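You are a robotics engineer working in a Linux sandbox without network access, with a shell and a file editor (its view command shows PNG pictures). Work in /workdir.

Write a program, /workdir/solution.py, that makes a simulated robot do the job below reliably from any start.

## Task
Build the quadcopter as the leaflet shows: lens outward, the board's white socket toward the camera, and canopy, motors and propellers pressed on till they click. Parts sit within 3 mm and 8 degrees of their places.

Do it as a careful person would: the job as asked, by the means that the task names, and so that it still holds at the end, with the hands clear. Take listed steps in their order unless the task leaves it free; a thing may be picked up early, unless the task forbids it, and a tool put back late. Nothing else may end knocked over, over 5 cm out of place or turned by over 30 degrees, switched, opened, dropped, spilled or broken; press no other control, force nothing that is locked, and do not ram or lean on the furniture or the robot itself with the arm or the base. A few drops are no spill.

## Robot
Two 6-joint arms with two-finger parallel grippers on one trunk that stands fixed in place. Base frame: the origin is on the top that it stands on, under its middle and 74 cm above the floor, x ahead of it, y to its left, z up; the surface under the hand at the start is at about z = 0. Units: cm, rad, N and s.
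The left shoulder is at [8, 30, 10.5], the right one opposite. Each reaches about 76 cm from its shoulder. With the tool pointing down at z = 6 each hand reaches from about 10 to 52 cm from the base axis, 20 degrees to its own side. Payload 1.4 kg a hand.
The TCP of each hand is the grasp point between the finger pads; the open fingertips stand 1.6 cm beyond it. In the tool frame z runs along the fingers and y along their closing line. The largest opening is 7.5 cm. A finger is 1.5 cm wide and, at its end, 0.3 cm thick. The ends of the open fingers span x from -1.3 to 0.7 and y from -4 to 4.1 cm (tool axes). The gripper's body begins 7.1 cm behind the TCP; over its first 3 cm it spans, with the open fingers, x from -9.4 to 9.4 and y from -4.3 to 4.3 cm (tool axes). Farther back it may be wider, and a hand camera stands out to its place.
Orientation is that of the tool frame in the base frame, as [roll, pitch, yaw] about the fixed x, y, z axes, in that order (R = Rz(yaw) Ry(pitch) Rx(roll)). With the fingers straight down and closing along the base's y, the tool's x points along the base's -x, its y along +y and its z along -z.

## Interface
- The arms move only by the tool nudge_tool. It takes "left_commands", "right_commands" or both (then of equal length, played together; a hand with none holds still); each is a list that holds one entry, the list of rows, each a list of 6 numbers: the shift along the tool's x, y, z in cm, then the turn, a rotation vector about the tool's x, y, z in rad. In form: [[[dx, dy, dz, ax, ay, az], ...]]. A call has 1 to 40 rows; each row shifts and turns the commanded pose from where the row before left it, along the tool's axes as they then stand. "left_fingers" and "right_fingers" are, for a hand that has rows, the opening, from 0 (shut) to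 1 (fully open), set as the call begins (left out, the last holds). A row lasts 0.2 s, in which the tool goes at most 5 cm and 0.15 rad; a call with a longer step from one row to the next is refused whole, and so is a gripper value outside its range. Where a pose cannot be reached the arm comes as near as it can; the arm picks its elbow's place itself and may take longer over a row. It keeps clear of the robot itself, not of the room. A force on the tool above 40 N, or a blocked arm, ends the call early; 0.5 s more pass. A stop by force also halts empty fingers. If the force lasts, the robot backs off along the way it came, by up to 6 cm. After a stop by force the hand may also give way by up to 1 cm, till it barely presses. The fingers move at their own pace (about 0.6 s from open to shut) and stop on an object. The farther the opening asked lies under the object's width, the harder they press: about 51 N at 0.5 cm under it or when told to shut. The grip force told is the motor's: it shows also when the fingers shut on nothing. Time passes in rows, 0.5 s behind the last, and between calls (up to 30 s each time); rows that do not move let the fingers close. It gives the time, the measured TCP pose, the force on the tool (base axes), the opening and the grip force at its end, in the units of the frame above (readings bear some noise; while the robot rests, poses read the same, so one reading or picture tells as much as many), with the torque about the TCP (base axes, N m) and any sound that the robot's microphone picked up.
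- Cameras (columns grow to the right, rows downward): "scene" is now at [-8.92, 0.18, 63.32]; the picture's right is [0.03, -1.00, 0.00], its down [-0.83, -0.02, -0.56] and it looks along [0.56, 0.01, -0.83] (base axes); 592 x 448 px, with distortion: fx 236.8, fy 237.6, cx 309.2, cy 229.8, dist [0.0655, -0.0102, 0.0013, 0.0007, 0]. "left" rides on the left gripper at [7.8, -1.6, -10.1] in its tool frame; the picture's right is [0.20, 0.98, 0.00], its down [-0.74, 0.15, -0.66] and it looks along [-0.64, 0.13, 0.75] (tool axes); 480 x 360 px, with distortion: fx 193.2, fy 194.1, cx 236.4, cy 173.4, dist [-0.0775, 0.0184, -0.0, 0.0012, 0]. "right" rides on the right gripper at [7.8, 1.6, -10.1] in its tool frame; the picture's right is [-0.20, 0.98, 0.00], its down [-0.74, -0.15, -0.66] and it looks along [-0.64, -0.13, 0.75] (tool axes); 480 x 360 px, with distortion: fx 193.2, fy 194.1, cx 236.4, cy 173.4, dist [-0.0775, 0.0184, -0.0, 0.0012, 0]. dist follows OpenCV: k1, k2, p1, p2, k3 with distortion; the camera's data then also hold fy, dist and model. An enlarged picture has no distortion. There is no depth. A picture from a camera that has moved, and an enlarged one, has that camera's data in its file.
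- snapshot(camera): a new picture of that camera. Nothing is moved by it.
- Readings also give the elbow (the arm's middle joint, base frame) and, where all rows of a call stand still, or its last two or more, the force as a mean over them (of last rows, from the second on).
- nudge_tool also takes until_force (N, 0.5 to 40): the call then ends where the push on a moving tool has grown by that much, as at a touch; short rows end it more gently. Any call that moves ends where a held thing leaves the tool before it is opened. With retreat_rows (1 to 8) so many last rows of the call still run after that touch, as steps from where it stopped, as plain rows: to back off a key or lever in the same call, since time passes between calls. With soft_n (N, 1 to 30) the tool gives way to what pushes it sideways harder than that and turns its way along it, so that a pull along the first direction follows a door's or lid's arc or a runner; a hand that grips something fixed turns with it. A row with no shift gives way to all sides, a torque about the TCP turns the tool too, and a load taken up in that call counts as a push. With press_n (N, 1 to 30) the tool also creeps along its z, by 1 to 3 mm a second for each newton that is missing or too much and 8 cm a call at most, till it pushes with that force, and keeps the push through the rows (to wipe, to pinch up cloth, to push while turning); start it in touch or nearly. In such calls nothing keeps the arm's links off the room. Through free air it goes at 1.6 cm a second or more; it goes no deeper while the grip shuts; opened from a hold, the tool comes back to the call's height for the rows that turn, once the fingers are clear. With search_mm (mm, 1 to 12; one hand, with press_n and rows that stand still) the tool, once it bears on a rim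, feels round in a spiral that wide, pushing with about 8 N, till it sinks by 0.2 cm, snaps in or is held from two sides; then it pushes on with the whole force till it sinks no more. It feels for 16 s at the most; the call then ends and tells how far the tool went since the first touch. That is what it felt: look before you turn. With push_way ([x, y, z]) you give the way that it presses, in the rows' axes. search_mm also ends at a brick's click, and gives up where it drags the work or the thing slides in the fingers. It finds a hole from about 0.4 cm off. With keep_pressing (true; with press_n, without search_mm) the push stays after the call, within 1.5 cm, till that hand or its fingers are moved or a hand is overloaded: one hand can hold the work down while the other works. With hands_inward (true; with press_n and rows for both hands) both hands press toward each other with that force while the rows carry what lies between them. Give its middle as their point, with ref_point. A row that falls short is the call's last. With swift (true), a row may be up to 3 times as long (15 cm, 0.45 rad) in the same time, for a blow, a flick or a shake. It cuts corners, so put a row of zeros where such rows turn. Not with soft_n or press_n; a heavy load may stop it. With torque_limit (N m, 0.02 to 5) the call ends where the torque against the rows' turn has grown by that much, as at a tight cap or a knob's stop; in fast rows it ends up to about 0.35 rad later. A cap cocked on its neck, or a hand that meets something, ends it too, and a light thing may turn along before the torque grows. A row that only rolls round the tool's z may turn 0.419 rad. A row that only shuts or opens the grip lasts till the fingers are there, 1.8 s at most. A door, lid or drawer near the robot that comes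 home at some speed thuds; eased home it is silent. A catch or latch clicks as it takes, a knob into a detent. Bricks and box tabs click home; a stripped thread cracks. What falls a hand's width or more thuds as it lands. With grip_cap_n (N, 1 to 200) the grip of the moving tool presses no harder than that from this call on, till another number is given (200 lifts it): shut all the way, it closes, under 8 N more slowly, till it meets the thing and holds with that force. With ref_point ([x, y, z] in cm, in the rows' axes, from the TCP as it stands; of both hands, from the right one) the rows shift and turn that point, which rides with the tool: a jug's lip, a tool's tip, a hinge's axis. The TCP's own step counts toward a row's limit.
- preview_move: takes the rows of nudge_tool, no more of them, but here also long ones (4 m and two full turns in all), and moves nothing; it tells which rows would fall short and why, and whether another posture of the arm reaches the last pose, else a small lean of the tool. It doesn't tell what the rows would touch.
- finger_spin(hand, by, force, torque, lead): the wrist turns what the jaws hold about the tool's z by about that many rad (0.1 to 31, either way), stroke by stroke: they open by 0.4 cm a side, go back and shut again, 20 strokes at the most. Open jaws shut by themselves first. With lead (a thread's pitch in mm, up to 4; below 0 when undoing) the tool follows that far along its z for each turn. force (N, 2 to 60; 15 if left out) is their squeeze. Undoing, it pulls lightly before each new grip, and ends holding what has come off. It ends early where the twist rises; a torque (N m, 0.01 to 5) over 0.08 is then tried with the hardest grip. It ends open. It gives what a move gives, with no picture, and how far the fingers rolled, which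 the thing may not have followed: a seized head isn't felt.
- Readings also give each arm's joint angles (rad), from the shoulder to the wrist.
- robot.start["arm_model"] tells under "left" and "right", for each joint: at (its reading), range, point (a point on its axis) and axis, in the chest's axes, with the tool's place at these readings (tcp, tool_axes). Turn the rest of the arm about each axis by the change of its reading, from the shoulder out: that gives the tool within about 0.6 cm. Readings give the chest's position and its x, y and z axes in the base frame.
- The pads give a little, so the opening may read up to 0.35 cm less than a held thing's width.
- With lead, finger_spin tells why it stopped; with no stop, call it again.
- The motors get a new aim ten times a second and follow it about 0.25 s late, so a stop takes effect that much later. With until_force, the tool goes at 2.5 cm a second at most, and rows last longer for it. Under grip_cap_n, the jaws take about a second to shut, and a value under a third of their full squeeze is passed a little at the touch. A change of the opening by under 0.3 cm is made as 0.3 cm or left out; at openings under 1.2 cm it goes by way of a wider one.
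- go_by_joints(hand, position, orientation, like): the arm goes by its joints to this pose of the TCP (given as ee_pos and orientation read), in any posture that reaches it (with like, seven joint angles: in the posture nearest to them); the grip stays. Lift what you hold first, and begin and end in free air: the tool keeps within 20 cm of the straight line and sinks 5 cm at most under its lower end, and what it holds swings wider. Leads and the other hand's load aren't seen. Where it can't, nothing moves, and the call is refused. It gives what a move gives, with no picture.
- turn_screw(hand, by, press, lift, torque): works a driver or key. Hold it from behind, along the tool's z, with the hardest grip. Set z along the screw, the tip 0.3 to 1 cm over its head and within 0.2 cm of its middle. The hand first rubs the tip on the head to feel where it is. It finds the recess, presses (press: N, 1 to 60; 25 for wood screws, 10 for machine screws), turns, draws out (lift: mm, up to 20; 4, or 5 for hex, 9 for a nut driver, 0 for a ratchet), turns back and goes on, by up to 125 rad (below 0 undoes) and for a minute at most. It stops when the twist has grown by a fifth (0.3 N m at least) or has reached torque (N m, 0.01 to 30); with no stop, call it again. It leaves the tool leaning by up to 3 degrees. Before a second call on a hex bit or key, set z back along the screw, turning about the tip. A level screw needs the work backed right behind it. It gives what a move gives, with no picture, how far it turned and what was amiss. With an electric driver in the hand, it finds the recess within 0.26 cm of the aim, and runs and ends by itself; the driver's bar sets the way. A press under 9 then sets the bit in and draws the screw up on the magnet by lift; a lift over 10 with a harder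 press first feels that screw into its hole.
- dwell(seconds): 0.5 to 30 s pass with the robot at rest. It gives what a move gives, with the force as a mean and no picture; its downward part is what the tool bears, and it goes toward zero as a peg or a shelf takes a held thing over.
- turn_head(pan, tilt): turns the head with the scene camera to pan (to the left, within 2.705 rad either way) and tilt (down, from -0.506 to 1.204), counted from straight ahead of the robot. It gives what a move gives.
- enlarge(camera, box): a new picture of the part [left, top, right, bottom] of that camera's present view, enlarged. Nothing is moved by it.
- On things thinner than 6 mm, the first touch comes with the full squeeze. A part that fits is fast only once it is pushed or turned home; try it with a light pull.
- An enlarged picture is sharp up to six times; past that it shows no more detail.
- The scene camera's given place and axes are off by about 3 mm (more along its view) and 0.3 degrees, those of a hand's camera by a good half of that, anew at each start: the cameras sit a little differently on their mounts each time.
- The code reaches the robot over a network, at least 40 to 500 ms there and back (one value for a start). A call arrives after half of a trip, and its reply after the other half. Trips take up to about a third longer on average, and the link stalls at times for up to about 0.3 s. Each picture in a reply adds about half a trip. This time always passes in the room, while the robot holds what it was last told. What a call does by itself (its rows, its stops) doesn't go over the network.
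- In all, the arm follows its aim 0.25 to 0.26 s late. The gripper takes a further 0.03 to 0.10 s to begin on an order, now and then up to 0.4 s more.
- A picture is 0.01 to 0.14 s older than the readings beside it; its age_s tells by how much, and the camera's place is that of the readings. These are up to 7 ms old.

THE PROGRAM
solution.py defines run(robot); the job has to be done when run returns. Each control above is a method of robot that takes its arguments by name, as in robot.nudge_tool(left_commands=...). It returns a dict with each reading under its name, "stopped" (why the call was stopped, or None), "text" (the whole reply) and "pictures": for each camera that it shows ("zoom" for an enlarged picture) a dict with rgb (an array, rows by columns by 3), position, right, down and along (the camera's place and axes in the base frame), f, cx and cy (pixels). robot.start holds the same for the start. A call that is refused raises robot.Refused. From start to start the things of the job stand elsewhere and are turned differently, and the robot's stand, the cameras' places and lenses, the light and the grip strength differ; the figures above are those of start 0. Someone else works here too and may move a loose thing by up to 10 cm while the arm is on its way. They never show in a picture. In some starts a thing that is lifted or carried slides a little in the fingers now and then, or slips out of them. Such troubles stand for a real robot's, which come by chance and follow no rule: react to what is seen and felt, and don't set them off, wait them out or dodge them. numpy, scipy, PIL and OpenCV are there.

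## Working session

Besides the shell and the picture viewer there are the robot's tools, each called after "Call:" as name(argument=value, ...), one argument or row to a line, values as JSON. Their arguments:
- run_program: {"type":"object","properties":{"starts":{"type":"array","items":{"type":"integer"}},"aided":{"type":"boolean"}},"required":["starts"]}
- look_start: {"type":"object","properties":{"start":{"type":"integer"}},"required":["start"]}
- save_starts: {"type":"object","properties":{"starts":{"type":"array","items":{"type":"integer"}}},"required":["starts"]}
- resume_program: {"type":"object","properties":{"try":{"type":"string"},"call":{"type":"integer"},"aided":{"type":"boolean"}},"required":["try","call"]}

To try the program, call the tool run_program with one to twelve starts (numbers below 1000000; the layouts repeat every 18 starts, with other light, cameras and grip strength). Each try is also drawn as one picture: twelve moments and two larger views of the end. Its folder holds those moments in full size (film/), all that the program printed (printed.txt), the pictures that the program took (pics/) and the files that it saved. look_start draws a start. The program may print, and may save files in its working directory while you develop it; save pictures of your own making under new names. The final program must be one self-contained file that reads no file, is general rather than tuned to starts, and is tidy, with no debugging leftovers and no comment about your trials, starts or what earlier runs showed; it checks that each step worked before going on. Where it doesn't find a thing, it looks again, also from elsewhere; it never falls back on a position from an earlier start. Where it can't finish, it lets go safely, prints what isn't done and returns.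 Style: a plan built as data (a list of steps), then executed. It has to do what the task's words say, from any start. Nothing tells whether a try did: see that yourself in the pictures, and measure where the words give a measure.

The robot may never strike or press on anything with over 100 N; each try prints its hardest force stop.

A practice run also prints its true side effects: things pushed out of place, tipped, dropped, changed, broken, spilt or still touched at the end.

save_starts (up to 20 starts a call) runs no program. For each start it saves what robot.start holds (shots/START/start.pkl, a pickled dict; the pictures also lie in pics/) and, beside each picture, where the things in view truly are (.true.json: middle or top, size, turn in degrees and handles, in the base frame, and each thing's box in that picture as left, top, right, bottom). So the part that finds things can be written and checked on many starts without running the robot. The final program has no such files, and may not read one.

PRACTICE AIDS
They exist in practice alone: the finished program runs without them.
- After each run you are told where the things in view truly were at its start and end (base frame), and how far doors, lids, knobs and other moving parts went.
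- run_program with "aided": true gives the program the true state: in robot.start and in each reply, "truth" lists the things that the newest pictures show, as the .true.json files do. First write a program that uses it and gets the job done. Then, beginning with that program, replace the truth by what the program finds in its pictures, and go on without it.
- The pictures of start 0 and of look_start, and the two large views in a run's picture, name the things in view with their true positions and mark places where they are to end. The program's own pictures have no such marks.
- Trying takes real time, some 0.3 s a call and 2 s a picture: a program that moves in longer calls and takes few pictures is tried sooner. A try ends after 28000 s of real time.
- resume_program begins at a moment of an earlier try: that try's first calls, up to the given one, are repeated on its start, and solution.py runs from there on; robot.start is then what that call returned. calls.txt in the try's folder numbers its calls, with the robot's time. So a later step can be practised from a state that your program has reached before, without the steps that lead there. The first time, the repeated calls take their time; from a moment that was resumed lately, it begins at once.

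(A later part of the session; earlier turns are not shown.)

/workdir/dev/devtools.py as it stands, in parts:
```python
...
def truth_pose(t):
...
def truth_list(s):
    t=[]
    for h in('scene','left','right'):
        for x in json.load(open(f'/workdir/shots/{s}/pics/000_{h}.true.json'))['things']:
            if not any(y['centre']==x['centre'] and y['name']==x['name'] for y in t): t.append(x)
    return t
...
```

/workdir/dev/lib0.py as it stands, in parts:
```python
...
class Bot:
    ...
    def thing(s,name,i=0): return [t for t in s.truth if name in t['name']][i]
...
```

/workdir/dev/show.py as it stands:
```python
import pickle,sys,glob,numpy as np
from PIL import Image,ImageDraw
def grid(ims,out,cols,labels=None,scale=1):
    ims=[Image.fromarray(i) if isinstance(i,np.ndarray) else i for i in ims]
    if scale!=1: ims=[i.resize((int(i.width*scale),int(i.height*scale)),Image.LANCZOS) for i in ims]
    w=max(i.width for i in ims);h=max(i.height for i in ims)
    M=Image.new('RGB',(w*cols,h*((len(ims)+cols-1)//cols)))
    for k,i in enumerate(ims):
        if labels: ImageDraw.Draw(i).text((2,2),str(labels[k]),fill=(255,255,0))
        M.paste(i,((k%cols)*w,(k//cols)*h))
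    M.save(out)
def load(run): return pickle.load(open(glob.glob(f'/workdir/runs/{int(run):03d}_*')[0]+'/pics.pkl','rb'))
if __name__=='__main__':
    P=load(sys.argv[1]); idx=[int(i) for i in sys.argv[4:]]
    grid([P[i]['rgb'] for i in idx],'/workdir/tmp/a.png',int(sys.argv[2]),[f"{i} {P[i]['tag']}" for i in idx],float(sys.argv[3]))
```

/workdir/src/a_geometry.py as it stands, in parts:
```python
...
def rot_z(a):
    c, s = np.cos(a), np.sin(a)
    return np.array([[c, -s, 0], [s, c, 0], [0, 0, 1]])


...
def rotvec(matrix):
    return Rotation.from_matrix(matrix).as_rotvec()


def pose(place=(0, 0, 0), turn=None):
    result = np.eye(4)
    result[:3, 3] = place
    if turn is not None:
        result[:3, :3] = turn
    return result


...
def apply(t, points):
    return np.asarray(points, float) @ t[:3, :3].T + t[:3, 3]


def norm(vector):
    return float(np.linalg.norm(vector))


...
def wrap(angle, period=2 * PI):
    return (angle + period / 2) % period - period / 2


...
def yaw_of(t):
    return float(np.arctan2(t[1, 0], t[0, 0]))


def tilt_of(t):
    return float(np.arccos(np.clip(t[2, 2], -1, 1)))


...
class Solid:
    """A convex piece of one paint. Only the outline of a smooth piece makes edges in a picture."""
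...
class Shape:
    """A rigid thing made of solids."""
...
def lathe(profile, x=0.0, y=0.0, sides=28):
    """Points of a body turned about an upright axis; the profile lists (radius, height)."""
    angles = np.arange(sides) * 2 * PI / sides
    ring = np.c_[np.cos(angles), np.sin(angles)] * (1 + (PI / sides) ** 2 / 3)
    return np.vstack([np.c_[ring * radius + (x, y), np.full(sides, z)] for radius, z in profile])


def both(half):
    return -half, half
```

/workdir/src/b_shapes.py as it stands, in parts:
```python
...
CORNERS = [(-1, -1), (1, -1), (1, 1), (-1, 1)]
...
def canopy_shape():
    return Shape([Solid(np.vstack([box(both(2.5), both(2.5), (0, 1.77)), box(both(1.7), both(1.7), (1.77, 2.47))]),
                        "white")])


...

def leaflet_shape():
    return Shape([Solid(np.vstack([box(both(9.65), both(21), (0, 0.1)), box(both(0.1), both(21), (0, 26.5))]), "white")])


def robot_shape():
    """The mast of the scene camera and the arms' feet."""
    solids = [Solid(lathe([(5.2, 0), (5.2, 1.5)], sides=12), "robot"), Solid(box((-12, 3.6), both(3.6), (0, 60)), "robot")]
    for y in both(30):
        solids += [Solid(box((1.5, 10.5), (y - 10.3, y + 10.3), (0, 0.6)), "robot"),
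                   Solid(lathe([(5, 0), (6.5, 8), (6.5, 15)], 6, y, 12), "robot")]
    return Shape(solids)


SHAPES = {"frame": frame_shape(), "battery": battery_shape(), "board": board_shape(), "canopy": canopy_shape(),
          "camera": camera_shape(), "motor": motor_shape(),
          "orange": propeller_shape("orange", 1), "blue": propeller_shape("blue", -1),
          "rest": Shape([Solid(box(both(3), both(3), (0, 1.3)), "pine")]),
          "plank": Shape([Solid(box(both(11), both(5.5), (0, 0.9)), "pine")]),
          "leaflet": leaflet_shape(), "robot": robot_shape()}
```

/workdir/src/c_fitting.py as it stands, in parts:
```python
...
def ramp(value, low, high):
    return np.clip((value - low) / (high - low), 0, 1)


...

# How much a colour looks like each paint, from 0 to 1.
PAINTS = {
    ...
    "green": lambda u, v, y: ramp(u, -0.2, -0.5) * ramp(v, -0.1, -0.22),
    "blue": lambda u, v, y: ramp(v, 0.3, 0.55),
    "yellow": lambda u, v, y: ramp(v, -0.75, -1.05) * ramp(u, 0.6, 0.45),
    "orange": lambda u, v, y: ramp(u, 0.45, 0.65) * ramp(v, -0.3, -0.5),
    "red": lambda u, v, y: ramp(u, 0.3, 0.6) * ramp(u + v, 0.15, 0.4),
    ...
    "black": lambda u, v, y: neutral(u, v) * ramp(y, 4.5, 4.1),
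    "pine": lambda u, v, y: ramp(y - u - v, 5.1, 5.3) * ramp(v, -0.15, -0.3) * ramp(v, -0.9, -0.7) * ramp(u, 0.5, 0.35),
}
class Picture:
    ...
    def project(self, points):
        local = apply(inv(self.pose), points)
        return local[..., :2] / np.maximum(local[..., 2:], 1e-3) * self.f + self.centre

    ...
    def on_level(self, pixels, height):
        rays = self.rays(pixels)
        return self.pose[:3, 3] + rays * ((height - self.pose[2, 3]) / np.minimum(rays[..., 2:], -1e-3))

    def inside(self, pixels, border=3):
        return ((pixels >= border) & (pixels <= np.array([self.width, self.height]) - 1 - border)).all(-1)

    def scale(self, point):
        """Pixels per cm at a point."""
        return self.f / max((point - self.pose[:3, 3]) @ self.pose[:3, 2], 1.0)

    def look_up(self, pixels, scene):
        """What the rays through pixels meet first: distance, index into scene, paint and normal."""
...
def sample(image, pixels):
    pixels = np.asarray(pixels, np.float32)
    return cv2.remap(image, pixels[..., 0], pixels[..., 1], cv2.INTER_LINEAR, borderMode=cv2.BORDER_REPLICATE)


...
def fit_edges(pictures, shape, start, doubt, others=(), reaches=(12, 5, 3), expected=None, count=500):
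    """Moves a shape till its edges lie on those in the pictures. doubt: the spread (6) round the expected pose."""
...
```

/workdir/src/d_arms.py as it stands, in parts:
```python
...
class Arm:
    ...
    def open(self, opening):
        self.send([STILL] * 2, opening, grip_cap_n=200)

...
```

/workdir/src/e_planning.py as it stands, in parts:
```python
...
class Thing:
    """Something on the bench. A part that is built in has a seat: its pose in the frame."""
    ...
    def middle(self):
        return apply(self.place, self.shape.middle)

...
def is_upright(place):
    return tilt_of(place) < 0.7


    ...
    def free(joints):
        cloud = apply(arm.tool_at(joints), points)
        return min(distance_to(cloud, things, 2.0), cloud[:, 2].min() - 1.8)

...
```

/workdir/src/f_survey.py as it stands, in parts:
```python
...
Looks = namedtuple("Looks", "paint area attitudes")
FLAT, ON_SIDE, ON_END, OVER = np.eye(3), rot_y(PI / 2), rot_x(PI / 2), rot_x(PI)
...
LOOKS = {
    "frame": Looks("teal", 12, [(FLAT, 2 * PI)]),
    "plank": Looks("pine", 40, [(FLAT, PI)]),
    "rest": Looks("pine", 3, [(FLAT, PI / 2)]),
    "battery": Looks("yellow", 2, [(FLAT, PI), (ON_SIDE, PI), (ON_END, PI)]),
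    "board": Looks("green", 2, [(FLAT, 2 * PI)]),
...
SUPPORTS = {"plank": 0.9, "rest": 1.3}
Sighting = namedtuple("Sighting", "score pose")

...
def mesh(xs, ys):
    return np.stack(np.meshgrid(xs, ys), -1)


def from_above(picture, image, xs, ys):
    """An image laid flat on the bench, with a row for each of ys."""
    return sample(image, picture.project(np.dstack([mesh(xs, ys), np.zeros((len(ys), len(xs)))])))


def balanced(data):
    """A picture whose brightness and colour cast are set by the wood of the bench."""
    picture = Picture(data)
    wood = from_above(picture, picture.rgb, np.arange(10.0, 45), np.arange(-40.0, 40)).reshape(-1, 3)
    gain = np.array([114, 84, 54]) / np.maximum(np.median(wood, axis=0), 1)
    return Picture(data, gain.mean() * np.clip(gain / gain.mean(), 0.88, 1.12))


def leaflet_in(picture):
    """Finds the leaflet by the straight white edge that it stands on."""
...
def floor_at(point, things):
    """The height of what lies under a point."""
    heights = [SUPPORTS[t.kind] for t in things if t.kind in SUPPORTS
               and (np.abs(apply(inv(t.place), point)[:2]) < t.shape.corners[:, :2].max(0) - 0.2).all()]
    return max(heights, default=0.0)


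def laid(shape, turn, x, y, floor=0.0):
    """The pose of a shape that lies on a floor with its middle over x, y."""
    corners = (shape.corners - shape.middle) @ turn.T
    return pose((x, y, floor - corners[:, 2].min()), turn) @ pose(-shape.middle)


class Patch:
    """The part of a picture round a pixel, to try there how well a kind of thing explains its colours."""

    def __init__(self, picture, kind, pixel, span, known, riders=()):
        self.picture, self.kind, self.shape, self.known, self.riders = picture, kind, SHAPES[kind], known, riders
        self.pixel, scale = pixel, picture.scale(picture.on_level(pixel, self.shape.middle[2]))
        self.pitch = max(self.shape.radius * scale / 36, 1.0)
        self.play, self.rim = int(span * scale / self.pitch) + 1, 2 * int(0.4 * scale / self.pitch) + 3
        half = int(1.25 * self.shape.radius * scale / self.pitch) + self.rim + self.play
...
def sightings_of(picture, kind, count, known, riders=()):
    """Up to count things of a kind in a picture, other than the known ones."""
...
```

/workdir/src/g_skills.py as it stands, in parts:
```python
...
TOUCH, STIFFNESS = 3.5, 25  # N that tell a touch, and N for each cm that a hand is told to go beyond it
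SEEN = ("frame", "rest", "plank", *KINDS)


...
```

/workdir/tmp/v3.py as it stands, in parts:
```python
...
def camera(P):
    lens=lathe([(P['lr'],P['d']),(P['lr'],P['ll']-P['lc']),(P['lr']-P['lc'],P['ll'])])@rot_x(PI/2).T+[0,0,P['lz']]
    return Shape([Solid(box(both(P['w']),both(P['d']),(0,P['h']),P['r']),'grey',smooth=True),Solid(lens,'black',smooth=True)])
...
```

View /workdir/tmp/a.png

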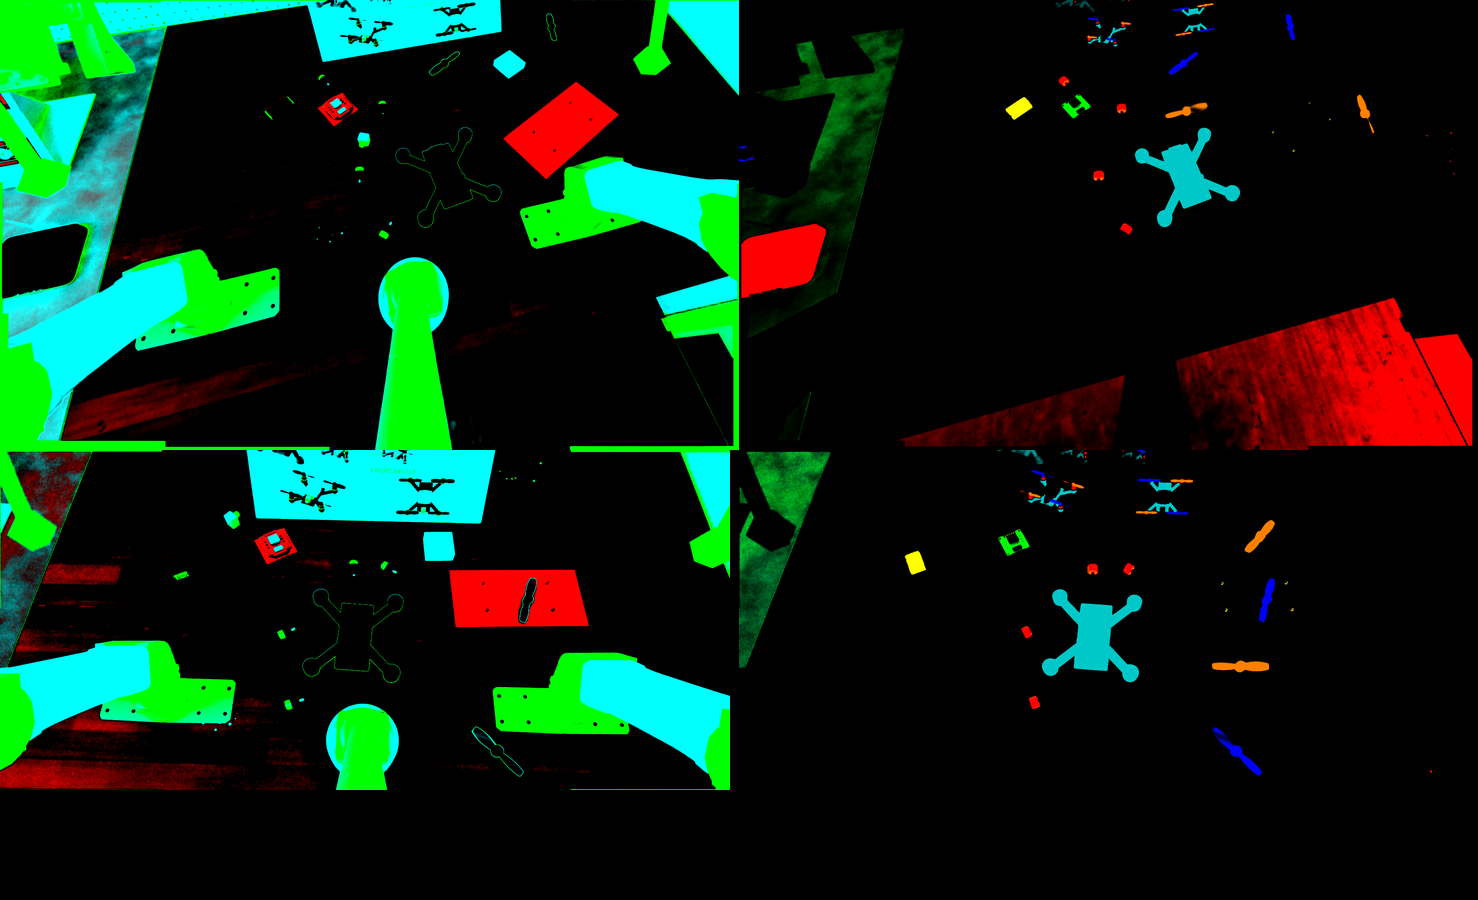

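```bash
cd /workdir && python3 - <<'EOF'
def sub(path,a,b,n=1):
    s=open(path).read(); assert a in s,(path,a); open(path,'w').write(s.replace(a,b,n))
sub('/workdir/src/c_fitting.py','''ramp(v, -0.9, -0.7) * ramp(u, 0.5, 0.35),''','''ramp(v, -0.9, -0.7) * ramp(u, -0.05, 0.08),''')
EOF
cat > dev/survey_test.py <<'EOF'
import sys,time; sys.path.insert(0,'/workdir/dev')
import devtools as D
from devtools import *
cv2.setNumThreads(1)
G=[]
D.log=lambda *a: G.append(a)
STOCK=dict(frame=1,plank=1,board=1,rest=1,battery=1,canopy=1,motor=4,orange=2,blue=2,camera=1)
def one(s):
    d=pickle.load(open(f'/workdir/tmp/mos{s}.pkl','rb')); t0=time.time(); p=balanced(d['m']); out=[]
    truth=[(k,T,t) for t in d['truth']+[x for x in truth_list(s%18) if 'leaflet' in x['name']][:1] for k,T in [truth_pose(t)] if k]
    known=[Thing('robot',pose())]; L=leaflet_in(p); known.append(Thing('leaflet',L)); TL=[T for k,T,t in truth if k=='leaflet']
    out.append('leaf %s'%(np.r_[L[:2,3]-TL[0][:2,3],np.degrees(wrap(yaw_of(L)-yaw_of(TL[0]),PI))].round(1) if TL else None))
    for kind,n in STOCK.items():
        G.clear(); t1=time.time(); S=sightings_of(p,kind,n+1 if n>1 else 2,known); 
        if len(S)<n: out.append('MISSING '+kind)
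        if len(S)>n: out.append('extra %s %.2f at %s'%(kind,S[n].score,S[n].pose[:2,3].round()))
        worst=[0,0,9,9]
        for x in S[:n]:
            th=Thing(kind,x.pose); c=[(norm(np.array(t['centre'])[:2]-th.middle[:2]),T,t) for k,T,t in truth if k==kind]
            if not c: out.append('notruth '+kind); known.append(th); continue
            e,T,t=min(c,key=lambda a:a[0]); per={'plank':2,'rest':4,'frame':1}.get(kind) or KINDS[kind].turns
            a=min(np.degrees(norm(rotvec(x.pose[:3,:3]@rot_z(2*PI*k/per)@T[:3,:3].T))) for k in range(per))
            if kind=='motor': a=np.degrees(np.arccos(np.clip(x.pose[:3,2]@T[:3,2],-1,1)))
            if t['tilt']>2 and kind!='motor': out.append('(tilt %d est %d z %.1f/%.1f)'%(t['tilt'],np.degrees(tilt_of(x.pose)),t['centre'][2],th.middle[2])); a=np.degrees(abs(wrap(yaw_of(x.pose)-yaw_of(T),PI)))
            alt=[.5*(g[3]+g[4]) for g in G if norm(g[5][:3,3]-x.pose[:3,3])<4 and min(norm(rotvec(g[5][:3,:3]@rot_z(2*PI*k/per)@x.pose[:3,:3].T)) for k in range(per))>0.6]
            worst=[max(worst[0],e),max(worst[1],a),min(worst[2],x.score),min(worst[3],x.score-max(alt+[0]))]; known.append(th)
        out.append('%s%s %.1f %.0f s%.2f m%.2f'%('!!' if worst[0]>1.2 or worst[1]>12 else '',kind[:3],*worst))
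    return '%d %.0fs '%(s,time.time()-t0)+'|'.join(out)
if __name__=='__main__':
    from multiprocessing import Pool
    for r in Pool(2).imap(one,list(map(int,sys.argv[1:])) or range(18,36)): print(r,flush=True)
EOF
OMP_NUM_THREADS=1 OPENBLAS_NUM_THREADS=1 python3 dev/survey_test.py 18 19 22 27
```

```text
18 1s leaf [0.2 0.4 0.3]|MISSING frame|fra 0.0 0 s9.00 m9.00|MISSING plank|pla 0.0 0 s9.00 m9.00|MISSING board|boa 0.0 0 s9.00 m9.00|MISSING rest|res 0.0 0 s9.00 m9.00|MISSING battery|bat 0.0 0 s9.00 m9.00|MISSING canopy|can 0.0 0 s9.00 m9.00|MISSING motor|mot 0.0 0 s9.00 m9.00|MISSING orange|ora 0.0 0 s9.00 m9.00|MISSING blue|blu 0.0 0 s9.00 m9.00|MISSING camera|cam 0.0 0 s9.00 m9.00
19 1s leaf [-0.2 -0.4  0.3]|MISSING frame|fra 0.0 0 s9.00 m9.00|MISSING plank|pla 0.0 0 s9.00 m9.00|MISSING board|boa 0.0 0 s9.00 m9.00|MISSING rest|res 0.0 0 s9.00 m9.00|MISSING battery|bat 0.0 0 s9.00 m9.00|MISSING canopy|can 0.0 0 s9.00 m9.00|MISSING motor|mot 0.0 0 s9.00 m9.00|MISSING orange|ora 0.0 0 s9.00 m9.00|MISSING blue|blu 0.0 0 s9.00 m9.00|MISSING camera|cam 0.0 0 s9.00 m9.00
22 3s leaf [ 1.   0.3 -0. ]|MISSING frame|fra 0.0 0 s9.00 m9.00|extra plank 0.62 at [ 23. -34.]|pla 0.7 1 s0.63 m0.63|MISSING board|boa 0.0 0 s9.00 m9.00|MISSING rest|res 0.0 0 s9.00 m9.00|MISSING battery|bat 0.0 0 s9.00 m9.00|MISSING canopy|can 0.0 0 s9.00 m9.00|MISSING motor|mot 0.0 0 s9.00 m9.00|MISSING orange|(tilt 90 est 86 z 0.8/0.8)|ora 0.6 1 s0.82 m0.12|MISSING blue|blu 0.6 1 s0.90 m0.13|MISSING camera|cam 0.0 0 s9.00 m9.00
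27 1s leaf [ 1.1  0.1 -0.1]|MISSING frame|fra 0.0 0 s9.00 m9.00|MISSING plank|pla 0.0 0 s9.00 m9.00|MISSING board|boa 0.0 0 s9.00 m9.00|MISSING rest|res 0.0 0 s9.00 m9.00|MISSING battery|bat 0.0 0 s9.00 m9.00|MISSING canopy|can 0.0 0 s9.00 m9.00|MISSING motor|mot 0.0 0 s9.00 m9.00|MISSING orange|ora 0.0 0 s9.00 m9.00|MISSING blue|blu 0.0 0 s9.00 m9.00|MISSING camera|cam 0.0 0 s9.00 m9.00
```

```bash
cd /workdir && python3 - <<'EOF'
def sub(path,a,b,n=1):
    s=open(path).read(); assert a in s,(path,a); open(path,'w').write(s.replace(a,b,n))
sub('src/b_shapes.py','''    solids = [Solid(lathe([(5.2, 0), (5.2, 1.5)], sides=12), "robot"), Solid(box((-12, 3.6), both(3.6), (0, 60)), "robot")]
''','''    mast = np.vstack([box(both(3.6), both(3.6), (0, 6)), box((-14, -6), both(2.5), (44, 45))])
    solids = [Solid(lathe([(5.2, 0), (5.2, 1.5)], sides=12), "robot"), Solid(mast, "robot")]
''')
s=open('src/f_survey.py').read()
a=s.index('class Patch:'); 
s=s[:a]+'''def uncovered(picture, things):
    """Where a picture shows something other than these things and what rides with its camera."""
    mask = np.uint8(picture.rgb.max(-1) > 0)
    for shape, place in [thing.body for thing in things if thing.kind not in ("fence", *SUPPORTS)] + picture.hidden:
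        for solid in shape.solids:
            corners = apply(place, solid.corners)
            if apply(inv(picture.pose), corners)[:, 2].min() > 1:
                cv2.fillConvexPoly(mask, cv2.convexHull(picture.project(corners).round().astype(np.int32)), 0)
    return cv2.erode(mask, np.ones((3, 3), np.uint8))


class Patch:
    """The part of a picture round a pixel, to try there how well a kind of thing explains its colours."""

    def __init__(self, picture, kind, pixel, known, riders=()):
        self.picture, self.kind, self.shape, self.known, self.riders = picture, kind, SHAPES[kind], known, riders
        self.pixel, self.scale = pixel, picture.scale(picture.on_level(pixel, self.shape.middle[2]))
        self.pitch = max(self.shape.radius * self.scale / 36, 1.0)
        self.play, rim, size = (int(length * self.scale / self.pitch) + 1
                                for length in (0.35 * self.shape.radius + 0.8, 0.4, 1.25 * self.shape.radius))
        self.brush = np.ones((2 * rim + 1, 2 * rim + 1), np.uint8)
        half = size + rim + self.play
        self.grid = pixel + self.pitch * mesh(*[np.arange(-half, half + 1)] * 2)
        self.free = np.float32(sample(uncovered(picture, known), self.grid) * picture.inside(self.grid))
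        self.maps = {}

    def paint(self, name):
        if name not in self.maps:
            self.maps[name] = sample(self.picture.paint(name), self.grid)
        return self.maps[name]

    def place(self, turn, pixel):
        level = laid(self.shape, turn, 0, 0)
        height = apply(level, self.shape.middle)[2]
        floor = floor_at(self.picture.on_level(pixel, height + 0.9), self.known) * (self.kind in KINDS)
        return pose((*self.picture.on_level(pixel, height + floor)[:2], floor)) @ level

    def rate(self, place):
        """The area that a pose explains, less what speaks against it, at the best shift; its own area; that shift."""
        window = self.grid[self.play:-self.play, self.play:-self.play]
        offset = self.picture.project(apply(place, self.shape.middle)) - self.pixel
        bodies = [(self.shape, place)] + [(shape, place @ seat) for shape, seat in self.riders]
        paints = self.picture.look_up(window.reshape(-1, 2) + offset, bodies)[2].reshape(window.shape[:2])
        covered = np.float32(paints != "")
        ring = cv2.dilate(covered, self.brush) - covered
        scores = -cv2.matchTemplate(self.paint(LOOKS[self.kind].paint) * self.free, ring, cv2.TM_CCORR)
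        for name in PAINTS.keys() & set(paints[covered > 0].tolist()):
            scores += cv2.matchTemplate((2 * self.paint(name) - 1) * self.free, np.float32(paints == name), cv2.TM_CCORR)
        row, column = np.unravel_index(scores.argmax(), scores.shape)
        return scores.max(), covered.sum(), self.pixel + self.pitch * (np.array([column, row]) - self.play)

    def guesses(self):
        """(score, area, pose) for the yaws and attitudes that explain more than their neighbours do, best first."""
        found = []
        for attitude, period in LOOKS[self.kind].attitudes:
            yaws = np.arange(0, max(period - 0.01, 0.01), PI / (24 if self.shape.radius > 4 else 12))
            turns = [rot_z(yaw) @ attitude for yaw in yaws]
            rated = [self.rate(self.place(turn, self.pixel)) for turn in turns]
            found += [(score, area, self.place(turns[k], pixel)) for k, (score, area, pixel) in enumerate(rated)
                      if score >= max(rated[k - 1][0], rated[(k + 1) % len(rated)][0])]
        return sorted(found, key=lambda guess: -guess[0])

    def best(self):
        guesses, sightings = self.guesses(), []
        top, area, _ = guesses[0]
        slant = 0.15 if self.kind in PROPELLERS else 0.005
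        doubt, reach = np.array([1, 1, slant + 0.02, slant, slant, 0.2]), max(round(0.4 * self.scale), 4)
        for score, _, start in guesses[:6]:
            if score > max(0.5 * top, 0.1 * area):
                others = [thing.body for thing in self.known if thing.kind in SEEN]
                others += [(shape, start @ seat) for shape, seat in self.riders]
                fit = fit_edges([self.picture], self.shape, start, doubt, others, (reach, max(reach // 2, 3), 3))
                sightings.append(Sighting(0.5 * (self.rate(fit.pose)[0] / area + fit.match), fit.pose))
                log('guess', self.kind, score / area, 2 * sightings[-1].score - fit.match, fit.match, fit.pose)
        return max(sightings, key=lambda sighting: sighting.score, default=Sighting(0, None))


def blobs(picture, kind, known):
    """The middles of the unexplained patches of a kind's paint that are on the bench and about its size."""
    looks, shape = LOOKS[kind], SHAPES[kind]
    mask = (picture.paint(looks.paint, 1.5) > 0.6) * uncovered(picture, known)
    _, _, stats, pixels = cv2.connectedComponentsWithStats(mask)
    points = picture.on_level(pixels[1:], shape.middle[2])
    return [pixel for count, pixel, point in zip(stats[1:, cv2.CC_STAT_AREA], pixels[1:], points)
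            if looks.area < count / picture.scale(point) ** 2 < 12 * shape.radius ** 2
            and -8 < point[0] < 70 and abs(point[1]) < 65]


def sightings_of(picture, kind, count, known, riders=()):
    """Up to count things of a kind in a picture, other than the known ones."""
    found, rated = [], {}
    while len(found) < count:
        pixels = [tuple(pixel) for pixel in blobs(picture, kind, known)]
        for pixel in pixels:
            if pixel not in rated:
                rated[pixel] = Patch(picture, kind, np.array(pixel), known, riders).best()
        best = max((rated[pixel] for pixel in pixels), key=lambda sighting: sighting.score, default=None)
        if not best or best.score < 0.4:
            break
        found.append(best)
        known = known + [Thing(kind, best.pose)]
    return found
'''
open('src/f_survey.py','w').write(s)
sub('src/g_skills.py','SEEN = ("frame", "rest", "plank", *KINDS)\n','')
sub('src/f_survey.py','Sighting = ','SEEN = ("frame", *SUPPORTS, *KINDS)\nSighting = ')
sub('dev/survey_test.py',"n+1 if n>1 else 2","n+(kind in KINDS)")
EOF
OMP_NUM_THREADS=1 OPENBLAS_NUM_THREADS=1 python3 dev/survey_test.py 18 19 22 27
```

```text
18 8s leaf [0.2 0.4 0.3]|fra 0.4 0 s0.81 m0.09|pla 0.5 0 s0.68 m0.68|boa 1.1 0 s0.61 m0.12|!!res 48.7 39 s0.50 m0.11|bat 0.3 1 s0.79 m0.26|extra canopy 0.55 at [ 7. 48.]|!!can 0.8 179 s0.94 m0.03|mot 0.4 2 s0.45 m0.45|MISSING orange|!!ora 0.4 16 s0.77 m0.07|blu 0.5 1 s0.81 m0.08|cam 0.4 0 s0.82 m0.09
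19 8s leaf [-0.2 -0.4  0.3]|fra 0.6 0 s0.84 m0.09|pla 0.4 3 s0.79 m0.79|boa 0.3 0 s0.56 m0.11|!!res 42.2 32 s0.44 m0.44|bat 0.9 0 s0.68 m0.27|extra canopy 0.56 at [ 1. 45.]|!!can 1.1 180 s0.98 m0.05|!!mot 1.2 2 s0.43 m0.43|ora 0.6 1 s0.73 m0.10|blu 0.6 2 s0.85 m0.08|cam 0.7 1 s0.83 m0.02
22 11s leaf [ 1.   0.3 -0. ]|fra 0.5 0 s0.87 m0.10|pla 0.7 1 s0.83 m0.83|!!boa 1.5 0 s0.54 m0.10|!!res 46.6 3 s0.45 m0.45|bat 0.6 0 s0.81 m0.05|extra canopy 0.52 at [  2. -45.]|!!can 0.7 180 s0.95 m0.05|mot 0.6 2 s0.50 m0.50|(tilt 90 est 86 z 0.8/0.7)|ora 0.6 1 s0.67 m0.10|blu 0.6 1 s0.87 m0.10|cam 0.5 1 s0.84 m0.16
27 7s leaf [ 1.1  0.1 -0.1]|fra 0.6 0 s0.85 m0.08|pla 0.7 1 s0.70 m0.70|!!boa 1.7 0 s0.63 m0.13|!!res 40.8 28 s0.56 m0.19|bat 0.7 0 s0.68 m0.68|extra canopy 0.55 at [  3. -47.]|!!can 0.2 180 s0.98 m0.07|mot 0.6 2 s0.54 m0.54|ora 0.6 1 s0.86 m0.06|blu 0.5 1 s0.73 m0.10|cam 0.9 0 s0.94 m0.11
```

```bash
cd /workdir && cat > tmp/s5.py <<'EOF'
import sys; sys.path.insert(0,'/workdir/dev')
from devtools import *
ims=[];labs=[]
for s,kinds in ((18,('orange','rest')),(19,('rest',)),(27,('rest',))):
    d=pickle.load(open(f'tmp/mos{s}.pkl','rb')); p=balanced(d['m'])
    for t in d['truth']:
        k,T=truth_pose(t)
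        if k in kinds:
            x,y=p.project(np.array(t['centre'])).astype(int); r=70
            c=lambda im:np.pad(im,((r,r),(r,r),(0,0)))[y:y+2*r,x:x+2*r]
            ims+=[np.clip(c(p.rgb)*1.2,0,255).astype('u1'),(c(np.dstack([p.paint('orange'),p.paint('pine'),p.paint('green')]))*255).astype('u1')]; labs+=[f"{s} {t['centre']}",'']
from PIL import Image
ims.append(np.array(Image.open(sorted(glob.glob('runs/020_start1/pics/*_left.png')+glob.glob('runs/020_start1/film/*'))[-1]).convert('RGB').resize((140,140))));labs.append('')
grid(ims[:10],'tmp/a.png',5,labs,2.2)
EOF
python3 tmp/s5.py; grep -n "board" runs/014_start1/log.txt | head
```

```text
79:===== board
82:  #26 find board m0.86 n207 [-0.06 0.37 -0.24] [0.40 -0.05 -0.23]
84:  #27 refit board m0.82 n203 [-0.15 0.10 -0.01] [-0.16 -0.03 -0.02]
87:  #28 refit board m0.87 n142 [0.01 -0.12 -0.04] [-0.02 -0.16 -0.14]
91:  #29 refit board m0.85 n547 [-0.01 0.02 0.05] [0.19 0.46 -0.12]
94:  #30 refit board m0.86 n554 [0.02 0.00 -0.20] [0.17 -2.27 -0.04]
99:  #33 refit board m0.87 n558 [0.00 0.00 -0.01] [-0.07 0.14 0.01]
104:  #35 refit board m0.88 n542 [0.00 0.00 -0.01] [-0.04 0.14 -0.04]
112:  #37 refit board m0.87 n510 [-0.01 -0.01 0.00] [-0.11 0.16 -0.08]
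115:ENTER board 0.04
```

View /workdir/tmp/a.png

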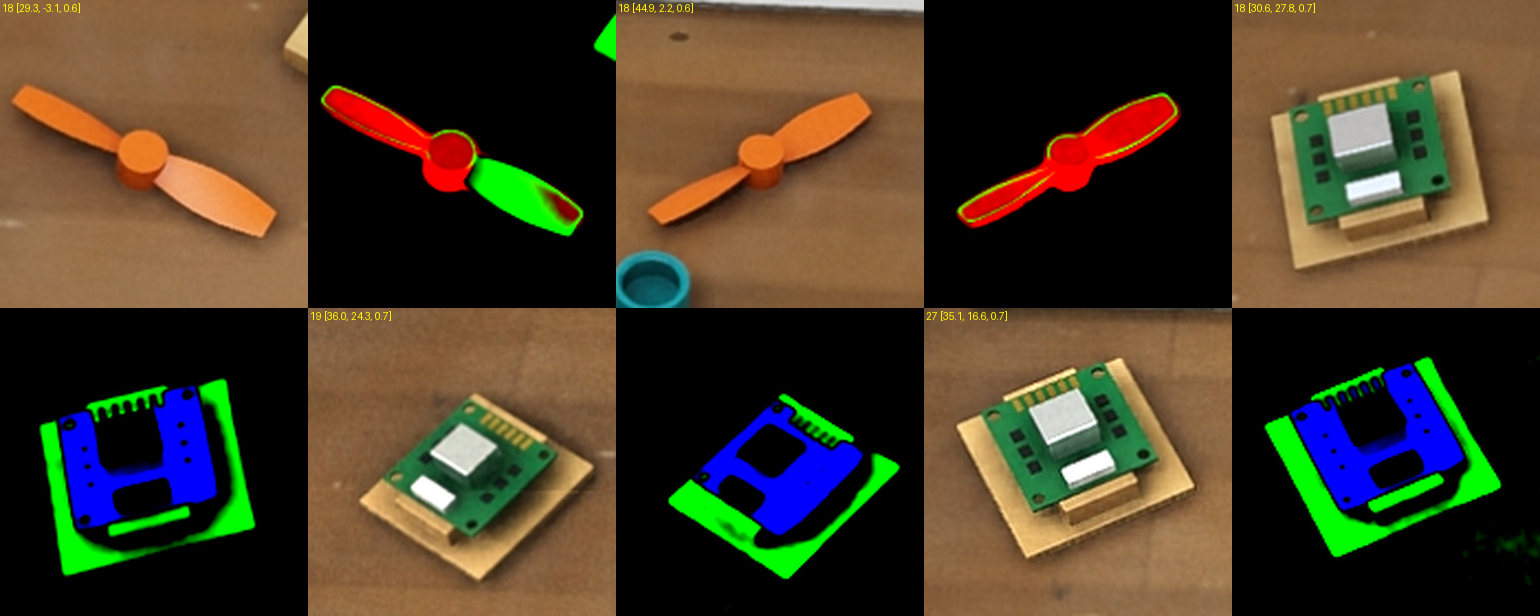

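```bash
cd /workdir && python3 - <<'EOF'
def sub(path,a,b,n=1):
    s=open(path).read(); assert a in s,(path,a); open(path,'w').write(s.replace(a,b,n))
sub('src/c_fitting.py','''    "blue": lambda u, v, y: ramp(v, 0.3, 0.55),''','''    "blue": lambda u, v, y: ramp(v + 0.15 * ramp(y, 5, 5.3), 0.27, 0.45),''')
sub('src/c_fitting.py','''    "orange": lambda u, v, y: ramp(u, 0.45, 0.65) * ramp(v, -0.3, -0.5),''','''    "orange": lambda u, v, y: np.maximum(ramp(u, 0.45, 0.65) * ramp(v, -0.3, -0.5), shiny_orange(u, v, y)),''')
sub('src/c_fitting.py','''ramp(y - u - v, 5.1, 5.3) * ramp(v, -0.15, -0.3) * ramp(v, -0.9, -0.7) * ramp(u, -0.05, 0.08),''','''ramp(y - u - v, 5.15, 5.33) * ramp(v, -0.15, -0.3) * ramp(np.abs(u + 0.4 * v), 0.15, 0.1),''')
sub('src/c_fitting.py','''# How much a colour''','''def shiny_orange(u, v, y):
    return ramp(y, 5.05, 5.25) * ramp(u + 0.4 * v, 0.1, 0.17) * ramp(v, -0.05, -0.15)


# How much a colour''')
sub('src/b_shapes.py','''          "rest": Shape([Solid(box(both(3), both(3), (0, 1.3)), "pine")]),
          "plank": Shape([Solid(box(both(11), both(5.5), (0, 0.9)), "pine")]),
          "leaflet"''','''          "rest": rest_shape(), "plank": plank_shape(), "leaflet"''')
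sub('src/b_shapes.py','''def leaflet_shape''','''def rest_shape():
    return Shape([Solid(box(both(3), both(3), (0, 0.3)), "pine"), Solid(box(both(1.3), both(2.5), (0.3, 1.3)), "pine")])


def plank_shape():
    pegs = [Solid(lathe([(0.18, 0.9), (0.18, 1.5)], sx * 5.3, sy * 2.5, 8), "brass", smooth=True) for sx, sy in CORNERS]
    return Shape([Solid(box(both(11), both(5.5), (0, 0.9)), "pine")] + pegs)


def leaflet_shape''')
sub('src/b_shapes.py','''    return Shape([Solid(np.vstack([box(both(2.5), both(2.5), (0, 1.77)), box(both(1.7), both(1.7), (1.77, 2.47))]),
                        "white")])''','''    shell = np.vstack([box(both(2.5), both(2.5), (0, 1.77)), box(both(1.7), both(1.7), (1.77, 2.47))])
    return Shape([Solid(shell, "white"), Solid(box(both(2.27), both(2.27), (-0.002, 0.1)), "hollow")])''')
sub('src/f_survey.py','"rest": Looks("pine", 3, [(FLAT, PI / 2)]),','"rest": Looks("pine", 3, [(FLAT, PI)]),')
sub('src/f_survey.py','''        self.free = np.float32(sample(uncovered(picture, known), self.grid) * picture.inside(self.grid))
        self.maps = {}
''','''        self.maps = {}
        self.free = np.float32(sample(uncovered(picture, known), self.grid) * picture.inside(self.grid))
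        if kind in SUPPORTS:
            self.free *= 1 - np.max([self.paint(name) for name in ("green", "grey", *PROPELLERS)], 0)
''')
sub('src/f_survey.py','''        return scores.max(), covered.sum(), self.pixel''','''        shown = (covered * self.free[row:row + len(covered), column:column + len(covered)]).sum()
        return scores.max(), max(shown, 0.4 * covered.sum()), self.pixel''')
sub('src/f_survey.py','''                sightings.append(Sighting(0.5 * (self.rate(fit.pose)[0] / area + fit.match), fit.pose))
                log('guess', self.kind, score / area, 2 * sightings[-1].score - fit.match, fit.match, fit.pose)
''','''                score = (self.rate(fit.pose)[0] / area + fit.match) / 2 - 0.1 * (self.kind != "motor") * (not is_upright(start))
                sightings.append(Sighting(score, fit.pose))
                log('guess', self.kind, score, 2 * score - fit.match, fit.match, fit.pose)
''')
sub('src/f_survey.py','best.score < 0.4','best.score < 0.3')
sub('dev/survey_test.py',"plank=1,board=1,rest=1","plank=1,rest=1,board=1")
sub('dev/survey_test.py',"'rest':4","'rest':2")
EOF
OMP_NUM_THREADS=1 OPENBLAS_NUM_THREADS=1 python3 dev/survey_test.py
```

```text
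18 9s leaf [0.2 0.4 0.3]|fra 0.4 0 s0.81 m0.09|pla 0.4 0 s0.69 m0.69|!!res 48.1 52 s0.61 m0.61|boa 1.1 0 s0.61 m0.12|bat 0.3 1 s0.79 m0.36|extra canopy 0.55 at [ 7. 49.]|can 0.4 1 s0.92 m0.29|mot 0.4 2 s0.45 m0.45|!!ora 0.5 16 s0.85 m0.16|blu 0.5 1 s0.91 m0.18|cam 0.4 0 s0.82 m0.19
19 8s leaf [-0.2 -0.4  0.3]|fra 0.6 0 s0.84 m0.09|pla 0.4 0 s0.71 m0.71|!!res 37.7 57 s0.51 m0.00|boa 0.3 0 s0.56 m0.11|bat 0.9 0 s0.68 m0.37|extra canopy 0.55 at [ 1. 45.]|can 0.6 0 s0.94 m0.21|!!mot 1.2 2 s0.43 m0.43|ora 0.6 1 s0.85 m0.20|blu 0.6 2 s0.88 m0.19|extra camera 0.37 at [58. 57.]|cam 0.7 1 s0.83 m0.12
20 11s leaf [ 0.4 -0.2 -0.7]|fra 0.1 1 s0.87 m0.09|pla 0.3 1 s0.72 m0.72|!!res 45.0 1 s0.44 m0.04|boa 1.0 0 s0.56 m0.10|bat 0.1 0 s0.73 m0.73|extra canopy 0.55 at [  7. -49.]|can 0.2 0 s0.92 m0.63|mot 0.3 1 s0.46 m0.46|ora 0.2 1 s0.88 m0.19|(tilt 4 est 4 z 1.5/1.4)|blu 0.1 0 s0.89 m0.21|cam 0.1 1 s0.84 m0.24
21 8s leaf [ 0.2 -0.2  0.4]|fra 0.4 0 s0.87 m0.09|pla 0.2 0 s0.67 m0.67|!!res 38.9 12 s0.45 m0.03|boa 0.9 1 s0.59 m0.11|bat 0.3 0 s0.80 m0.11|extra canopy 0.49 at [ 6. 49.]|can 0.4 1 s0.88 m0.52|mot 0.4 2 s0.45 m0.45|ora 0.4 1 s0.90 m0.20|blu 0.5 0 s0.87 m0.20|cam 0.3 0 s0.87 m0.28
22 10s leaf [ 1.   0.3 -0. ]|fra 0.5 0 s0.87 m0.10|pla 0.7 1 s0.81 m0.81|!!res 45.3 46 s0.37 m0.04|!!boa 1.5 0 s0.54 m0.10|bat 0.6 0 s0.81 m0.15|extra canopy 0.53 at [  2. -45.]|can 0.6 0 s0.91 m0.59|mot 0.6 2 s0.50 m0.50|(tilt 90 est 86 z 0.8/0.7)|ora 0.6 1 s0.72 m0.12|blu 0.6 1 s0.91 m0.19|extra camera 0.31 at [4. 3.]|cam 0.5 1 s0.84 m0.22
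23 12s leaf [ 0.8 -0.4  0.2]|fra 0.5 0 s0.85 m0.08|pla 1.1 3 s0.77 m0.77|!!res 43.1 19 s0.44 m0.04|!!boa 1.4 0 s0.57 m0.13|bat 0.5 0 s0.65 m0.47|extra canopy 0.53 at [ 7. 49.]|can 0.6 0 s0.94 m0.48|mot 0.5 1 s0.45 m0.34|ora 0.7 1 s0.84 m0.13|blu 0.6 1 s0.94 m0.17|cam 0.5 1 s0.89 m0.12
24 12s leaf [ 0.5 -0.6  0.5]|fra 0.4 0 s0.83 m0.08|pla 0.7 3 s0.82 m0.82|!!res 51.2 3 s0.50 m0.50|boa 1.0 0 s0.59 m0.12|bat 0.4 0 s0.70 m0.39|extra canopy 0.53 at [ 2. 47.]|can 0.6 0 s0.95 m0.66|mot 0.6 3 s0.41 m0.26|ora 0.5 1 s0.84 m0.18|blu 0.6 1 s0.92 m0.19|cam 0.5 3 s0.77 m0.06
25 11s leaf [ 0.9 -0.2 -0.2]|fra 0.6 1 s0.79 m0.05|pla 0.4 1 s0.67 m0.67|!!res 28.0 82 s0.52 m0.05|!!boa 1.3 1 s0.56 m0.11|bat 0.4 0 s0.70 m0.32|extra canopy 0.54 at [  2. -46.]|can 0.5 1 s0.87 m0.30|mot 0.7 2 s0.56 m0.56|ora 0.6 2 s0.88 m0.17|blu 0.6 2 s0.87 m0.21|extra camera 0.33 at [6. 0.]|cam 0.8 1 s0.85 m0.17
26 9s leaf [ 0.2  0.3 -0. ]|fra 0.3 0 s0.82 m0.08|pla 0.3 1 s0.69 m0.69|!!res 37.5 12 s0.63 m0.00|boa 0.7 0 s0.57 m0.12|bat 0.4 1 s0.72 m0.72|extra canopy 0.53 at [  2. -45.]|can 0.2 0 s0.95 m0.22|mot 0.4 1 s0.46 m0.30|ora 0.3 1 s0.82 m0.17|blu 0.3 1 s0.91 m0.17|extra camera 0.45 at [ 59. -61.]|cam 0.5 0 s0.90 m0.21
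27 8s leaf [ 1.1  0.1 -0.1]|fra 0.6 0 s0.85 m0.08|pla 0.8 2 s0.84 m0.84|!!res 41.4 30 s0.52 m0.06|!!boa 1.7 0 s0.63 m0.13|bat 0.7 0 s0.68 m0.68|extra canopy 0.53 at [  3. -48.]|can 0.6 0 s0.92 m0.54|mot 0.6 2 s0.54 m0.54|ora 0.6 1 s0.86 m0.16|blu 0.5 1 s0.92 m0.19|extra camera 0.34 at [5. 0.]|cam 0.9 0 s0.94 m0.21
28 10s leaf [-0.   0.5 -0.1]|fra 0.8 0 s0.86 m0.07|pla 1.2 1 s0.68 m0.68|!!res 41.2 85 s0.42 m0.42|boa 1.1 0 s0.65 m0.14|bat 0.8 0 s0.71 m0.71|extra canopy 0.54 at [  1. -42.]|can 0.8 1 s0.93 m0.36|mot 1.0 3 s0.42 m0.42|ora 1.1 2 s0.86 m0.19|blu 1.1 2 s0.91 m0.24|cam 0.8 1 s0.83 m0.17
29 8s leaf [ 0.7  0.3 -0.3]|fra 0.4 0 s0.86 m0.09|pla 0.4 3 s0.85 m0.85|!!res 47.3 73 s0.48 m0.13|!!boa 1.6 1 s0.55 m0.10|bat 0.6 0 s0.60 m0.60|extra canopy 0.55 at [  3. -47.]|can 0.2 0 s0.95 m0.63|mot 0.7 1 s0.49 m0.33|ora 0.4 1 s0.87 m0.18|blu 0.2 1 s0.91 m0.22|cam 0.4 0 s0.88 m0.26
30 10s leaf [ 0.6  0.1 -0.2]|fra 0.2 0 s0.86 m0.09|pla 0.1 0 s0.72 m0.72|!!res 32.1 8 s0.43 m0.43|boa 1.0 0 s0.54 m0.10|bat 0.3 0 s0.68 m0.27|extra canopy 0.54 at [  7. -48.]|can 0.2 0 s0.94 m0.46|extra motor 0.34 at [22. 62.]|mot 0.3 1 s0.50 m0.50|ora 0.7 3 s0.82 m0.15|blu 0.2 2 s0.93 m0.17|cam 0.3 1 s0.88 m0.22
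31 8s leaf [ 19.8 -43.9   0. ]|fra 0.7 1 s0.82 m0.07|pla 0.3 3 s0.83 m0.83|!!res 43.3 11 s0.50 m0.03|!!boa 1.2 0 s0.52 m0.09|bat 0.8 0 s0.77 m0.22|extra canopy 0.50 at [ 1. 45.]|can 0.5 1 s0.95 m0.21|extra motor 0.45 at [56. 30.]|mot 0.8 2 s0.46 m0.29|ora 0.6 1 s0.92 m0.17|(tilt 7 est 7 z 0.6/0.5)|blu 0.5 1 s0.90 m0.18|cam 0.7 0 s0.84 m0.16
32 13s leaf [-0.4  0.2 -0.2]|fra 0.8 1 s0.79 m0.08|pla 0.8 0 s0.62 m0.62|!!res 42.7 80 s0.56 m0.56|boa 0.5 0 s0.70 m0.13|bat 0.5 0 s0.80 m0.52|extra canopy 0.45 at [  2. -43.]|can 0.9 0 s0.89 m0.61|mot 0.9 3 s0.57 m0.57|ora 1.2 4 s0.85 m0.19|blu 0.7 3 s0.92 m0.21|cam 0.5 0 s0.91 m0.27
33 8s leaf [ 0.8  0.4 -0.1]|fra 0.6 0 s0.83 m0.07|pla 0.5 1 s0.70 m0.70|!!res 39.4 65 s0.46 m0.03|!!boa 1.6 0 s0.55 m0.09|bat 0.4 1 s0.59 m0.38|extra canopy 0.55 at [ 2. 44.]|can 0.6 0 s0.95 m0.54|MISSING motor|mot 0.6 0 s0.55 m0.55|ora 0.8 2 s0.88 m0.19|(tilt 6 est 5 z 0.6/0.5)|blu 0.6 1 s0.92 m0.17|extra camera 0.35 at [5. 2.]|cam 0.6 0 s0.84 m0.25
34 8s leaf [0.8 0.  0.2]|fra 0.4 0 s0.85 m0.06|pla 0.6 3 s0.78 m0.78|!!res 42.5 89 s0.47 m0.05|boa 1.1 0 s0.61 m0.12|bat 0.3 0 s0.73 m0.17|extra canopy 0.55 at [  2. -46.]|can 0.3 1 s0.92 m0.46|mot 0.4 2 s0.49 m0.30|ora 0.3 1 s0.84 m0.22|blu 0.3 3 s0.89 m0.19|cam 0.3 2 s0.82 m0.15
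35 8s leaf [ 0.8 -0.6 -0.2]|fra 0.6 0 s0.81 m0.07|pla 0.9 3 s0.82 m0.82|!!res 50.6 78 s0.48 m0.48|!!boa 1.2 0 s0.63 m0.12|bat 0.6 0 s0.61 m0.61|extra canopy 0.55 at [  2. -47.]|can 0.8 0 s0.94 m0.42|mot 0.7 1 s0.54 m0.54|(tilt 18 est 18 z 1.3/0.7)|ora 0.9 1 s0.89 m0.18|blu 0.7 1 s0.93 m0.15|cam 0.7 1 s0.89 m0.17
```

```bash
cd /workdir && cat > tmp/s6.py <<'EOF'
import sys; sys.path.insert(0,'/workdir/dev')
import devtools as D
from devtools import *
D.log=lambda *a: print(*[x[:3,3].round(1) if isinstance(x,np.ndarray) else round(float(x),2) if not isinstance(x,str) else x for x in a])
d=pickle.load(open('tmp/mos31.pkl','rb')); p=balanced(d['m'])
xs, ys = np.arange(25, 75, 0.25), np.arange(-60, 60, 0.25)
a=from_above(p,p.rgb,xs,ys); b=from_above(p,p.paint('white'),xs,ys)
print([t['centre'] for t in d['truth'] if 'rest' in t['name']],[t['centre'] for t in truth_list(13) if 'leaf' in t['name']])
for px in blobs(p,'rest',[Thing('robot',pose())]):
    P=Patch(p,'rest',px,[]); g=P.guesses(); print(p.on_level(px,0).round(1),g[0][:2]); P.best()
grid([np.clip(a,0,255).astype('u1').transpose(1,0,2)[::-1,::-1].copy(),(np.dstack([b]*3)*255).astype('u1').transpose(1,0,2)[::-1,::-1].copy()],'tmp/a.png',2,None,1.5)
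EOF
python3 tmp/s6.py
```

```text
[[37.4, 32.6, 0.7]] [[61.4, 12.4, 13.3]]
[16.  59.5  0. ] (np.float32(-347.0451), np.float32(2145.1895))
[ 32.6 -11.7   0. ] (np.float32(1618.3242), np.float32(2048.4536))
guess rest 0.49 0.75 0.23 [ 35.  -10.6  -0. ]
guess rest 0.52 0.75 0.3 [ 35.1 -10.7  -0. ]
```

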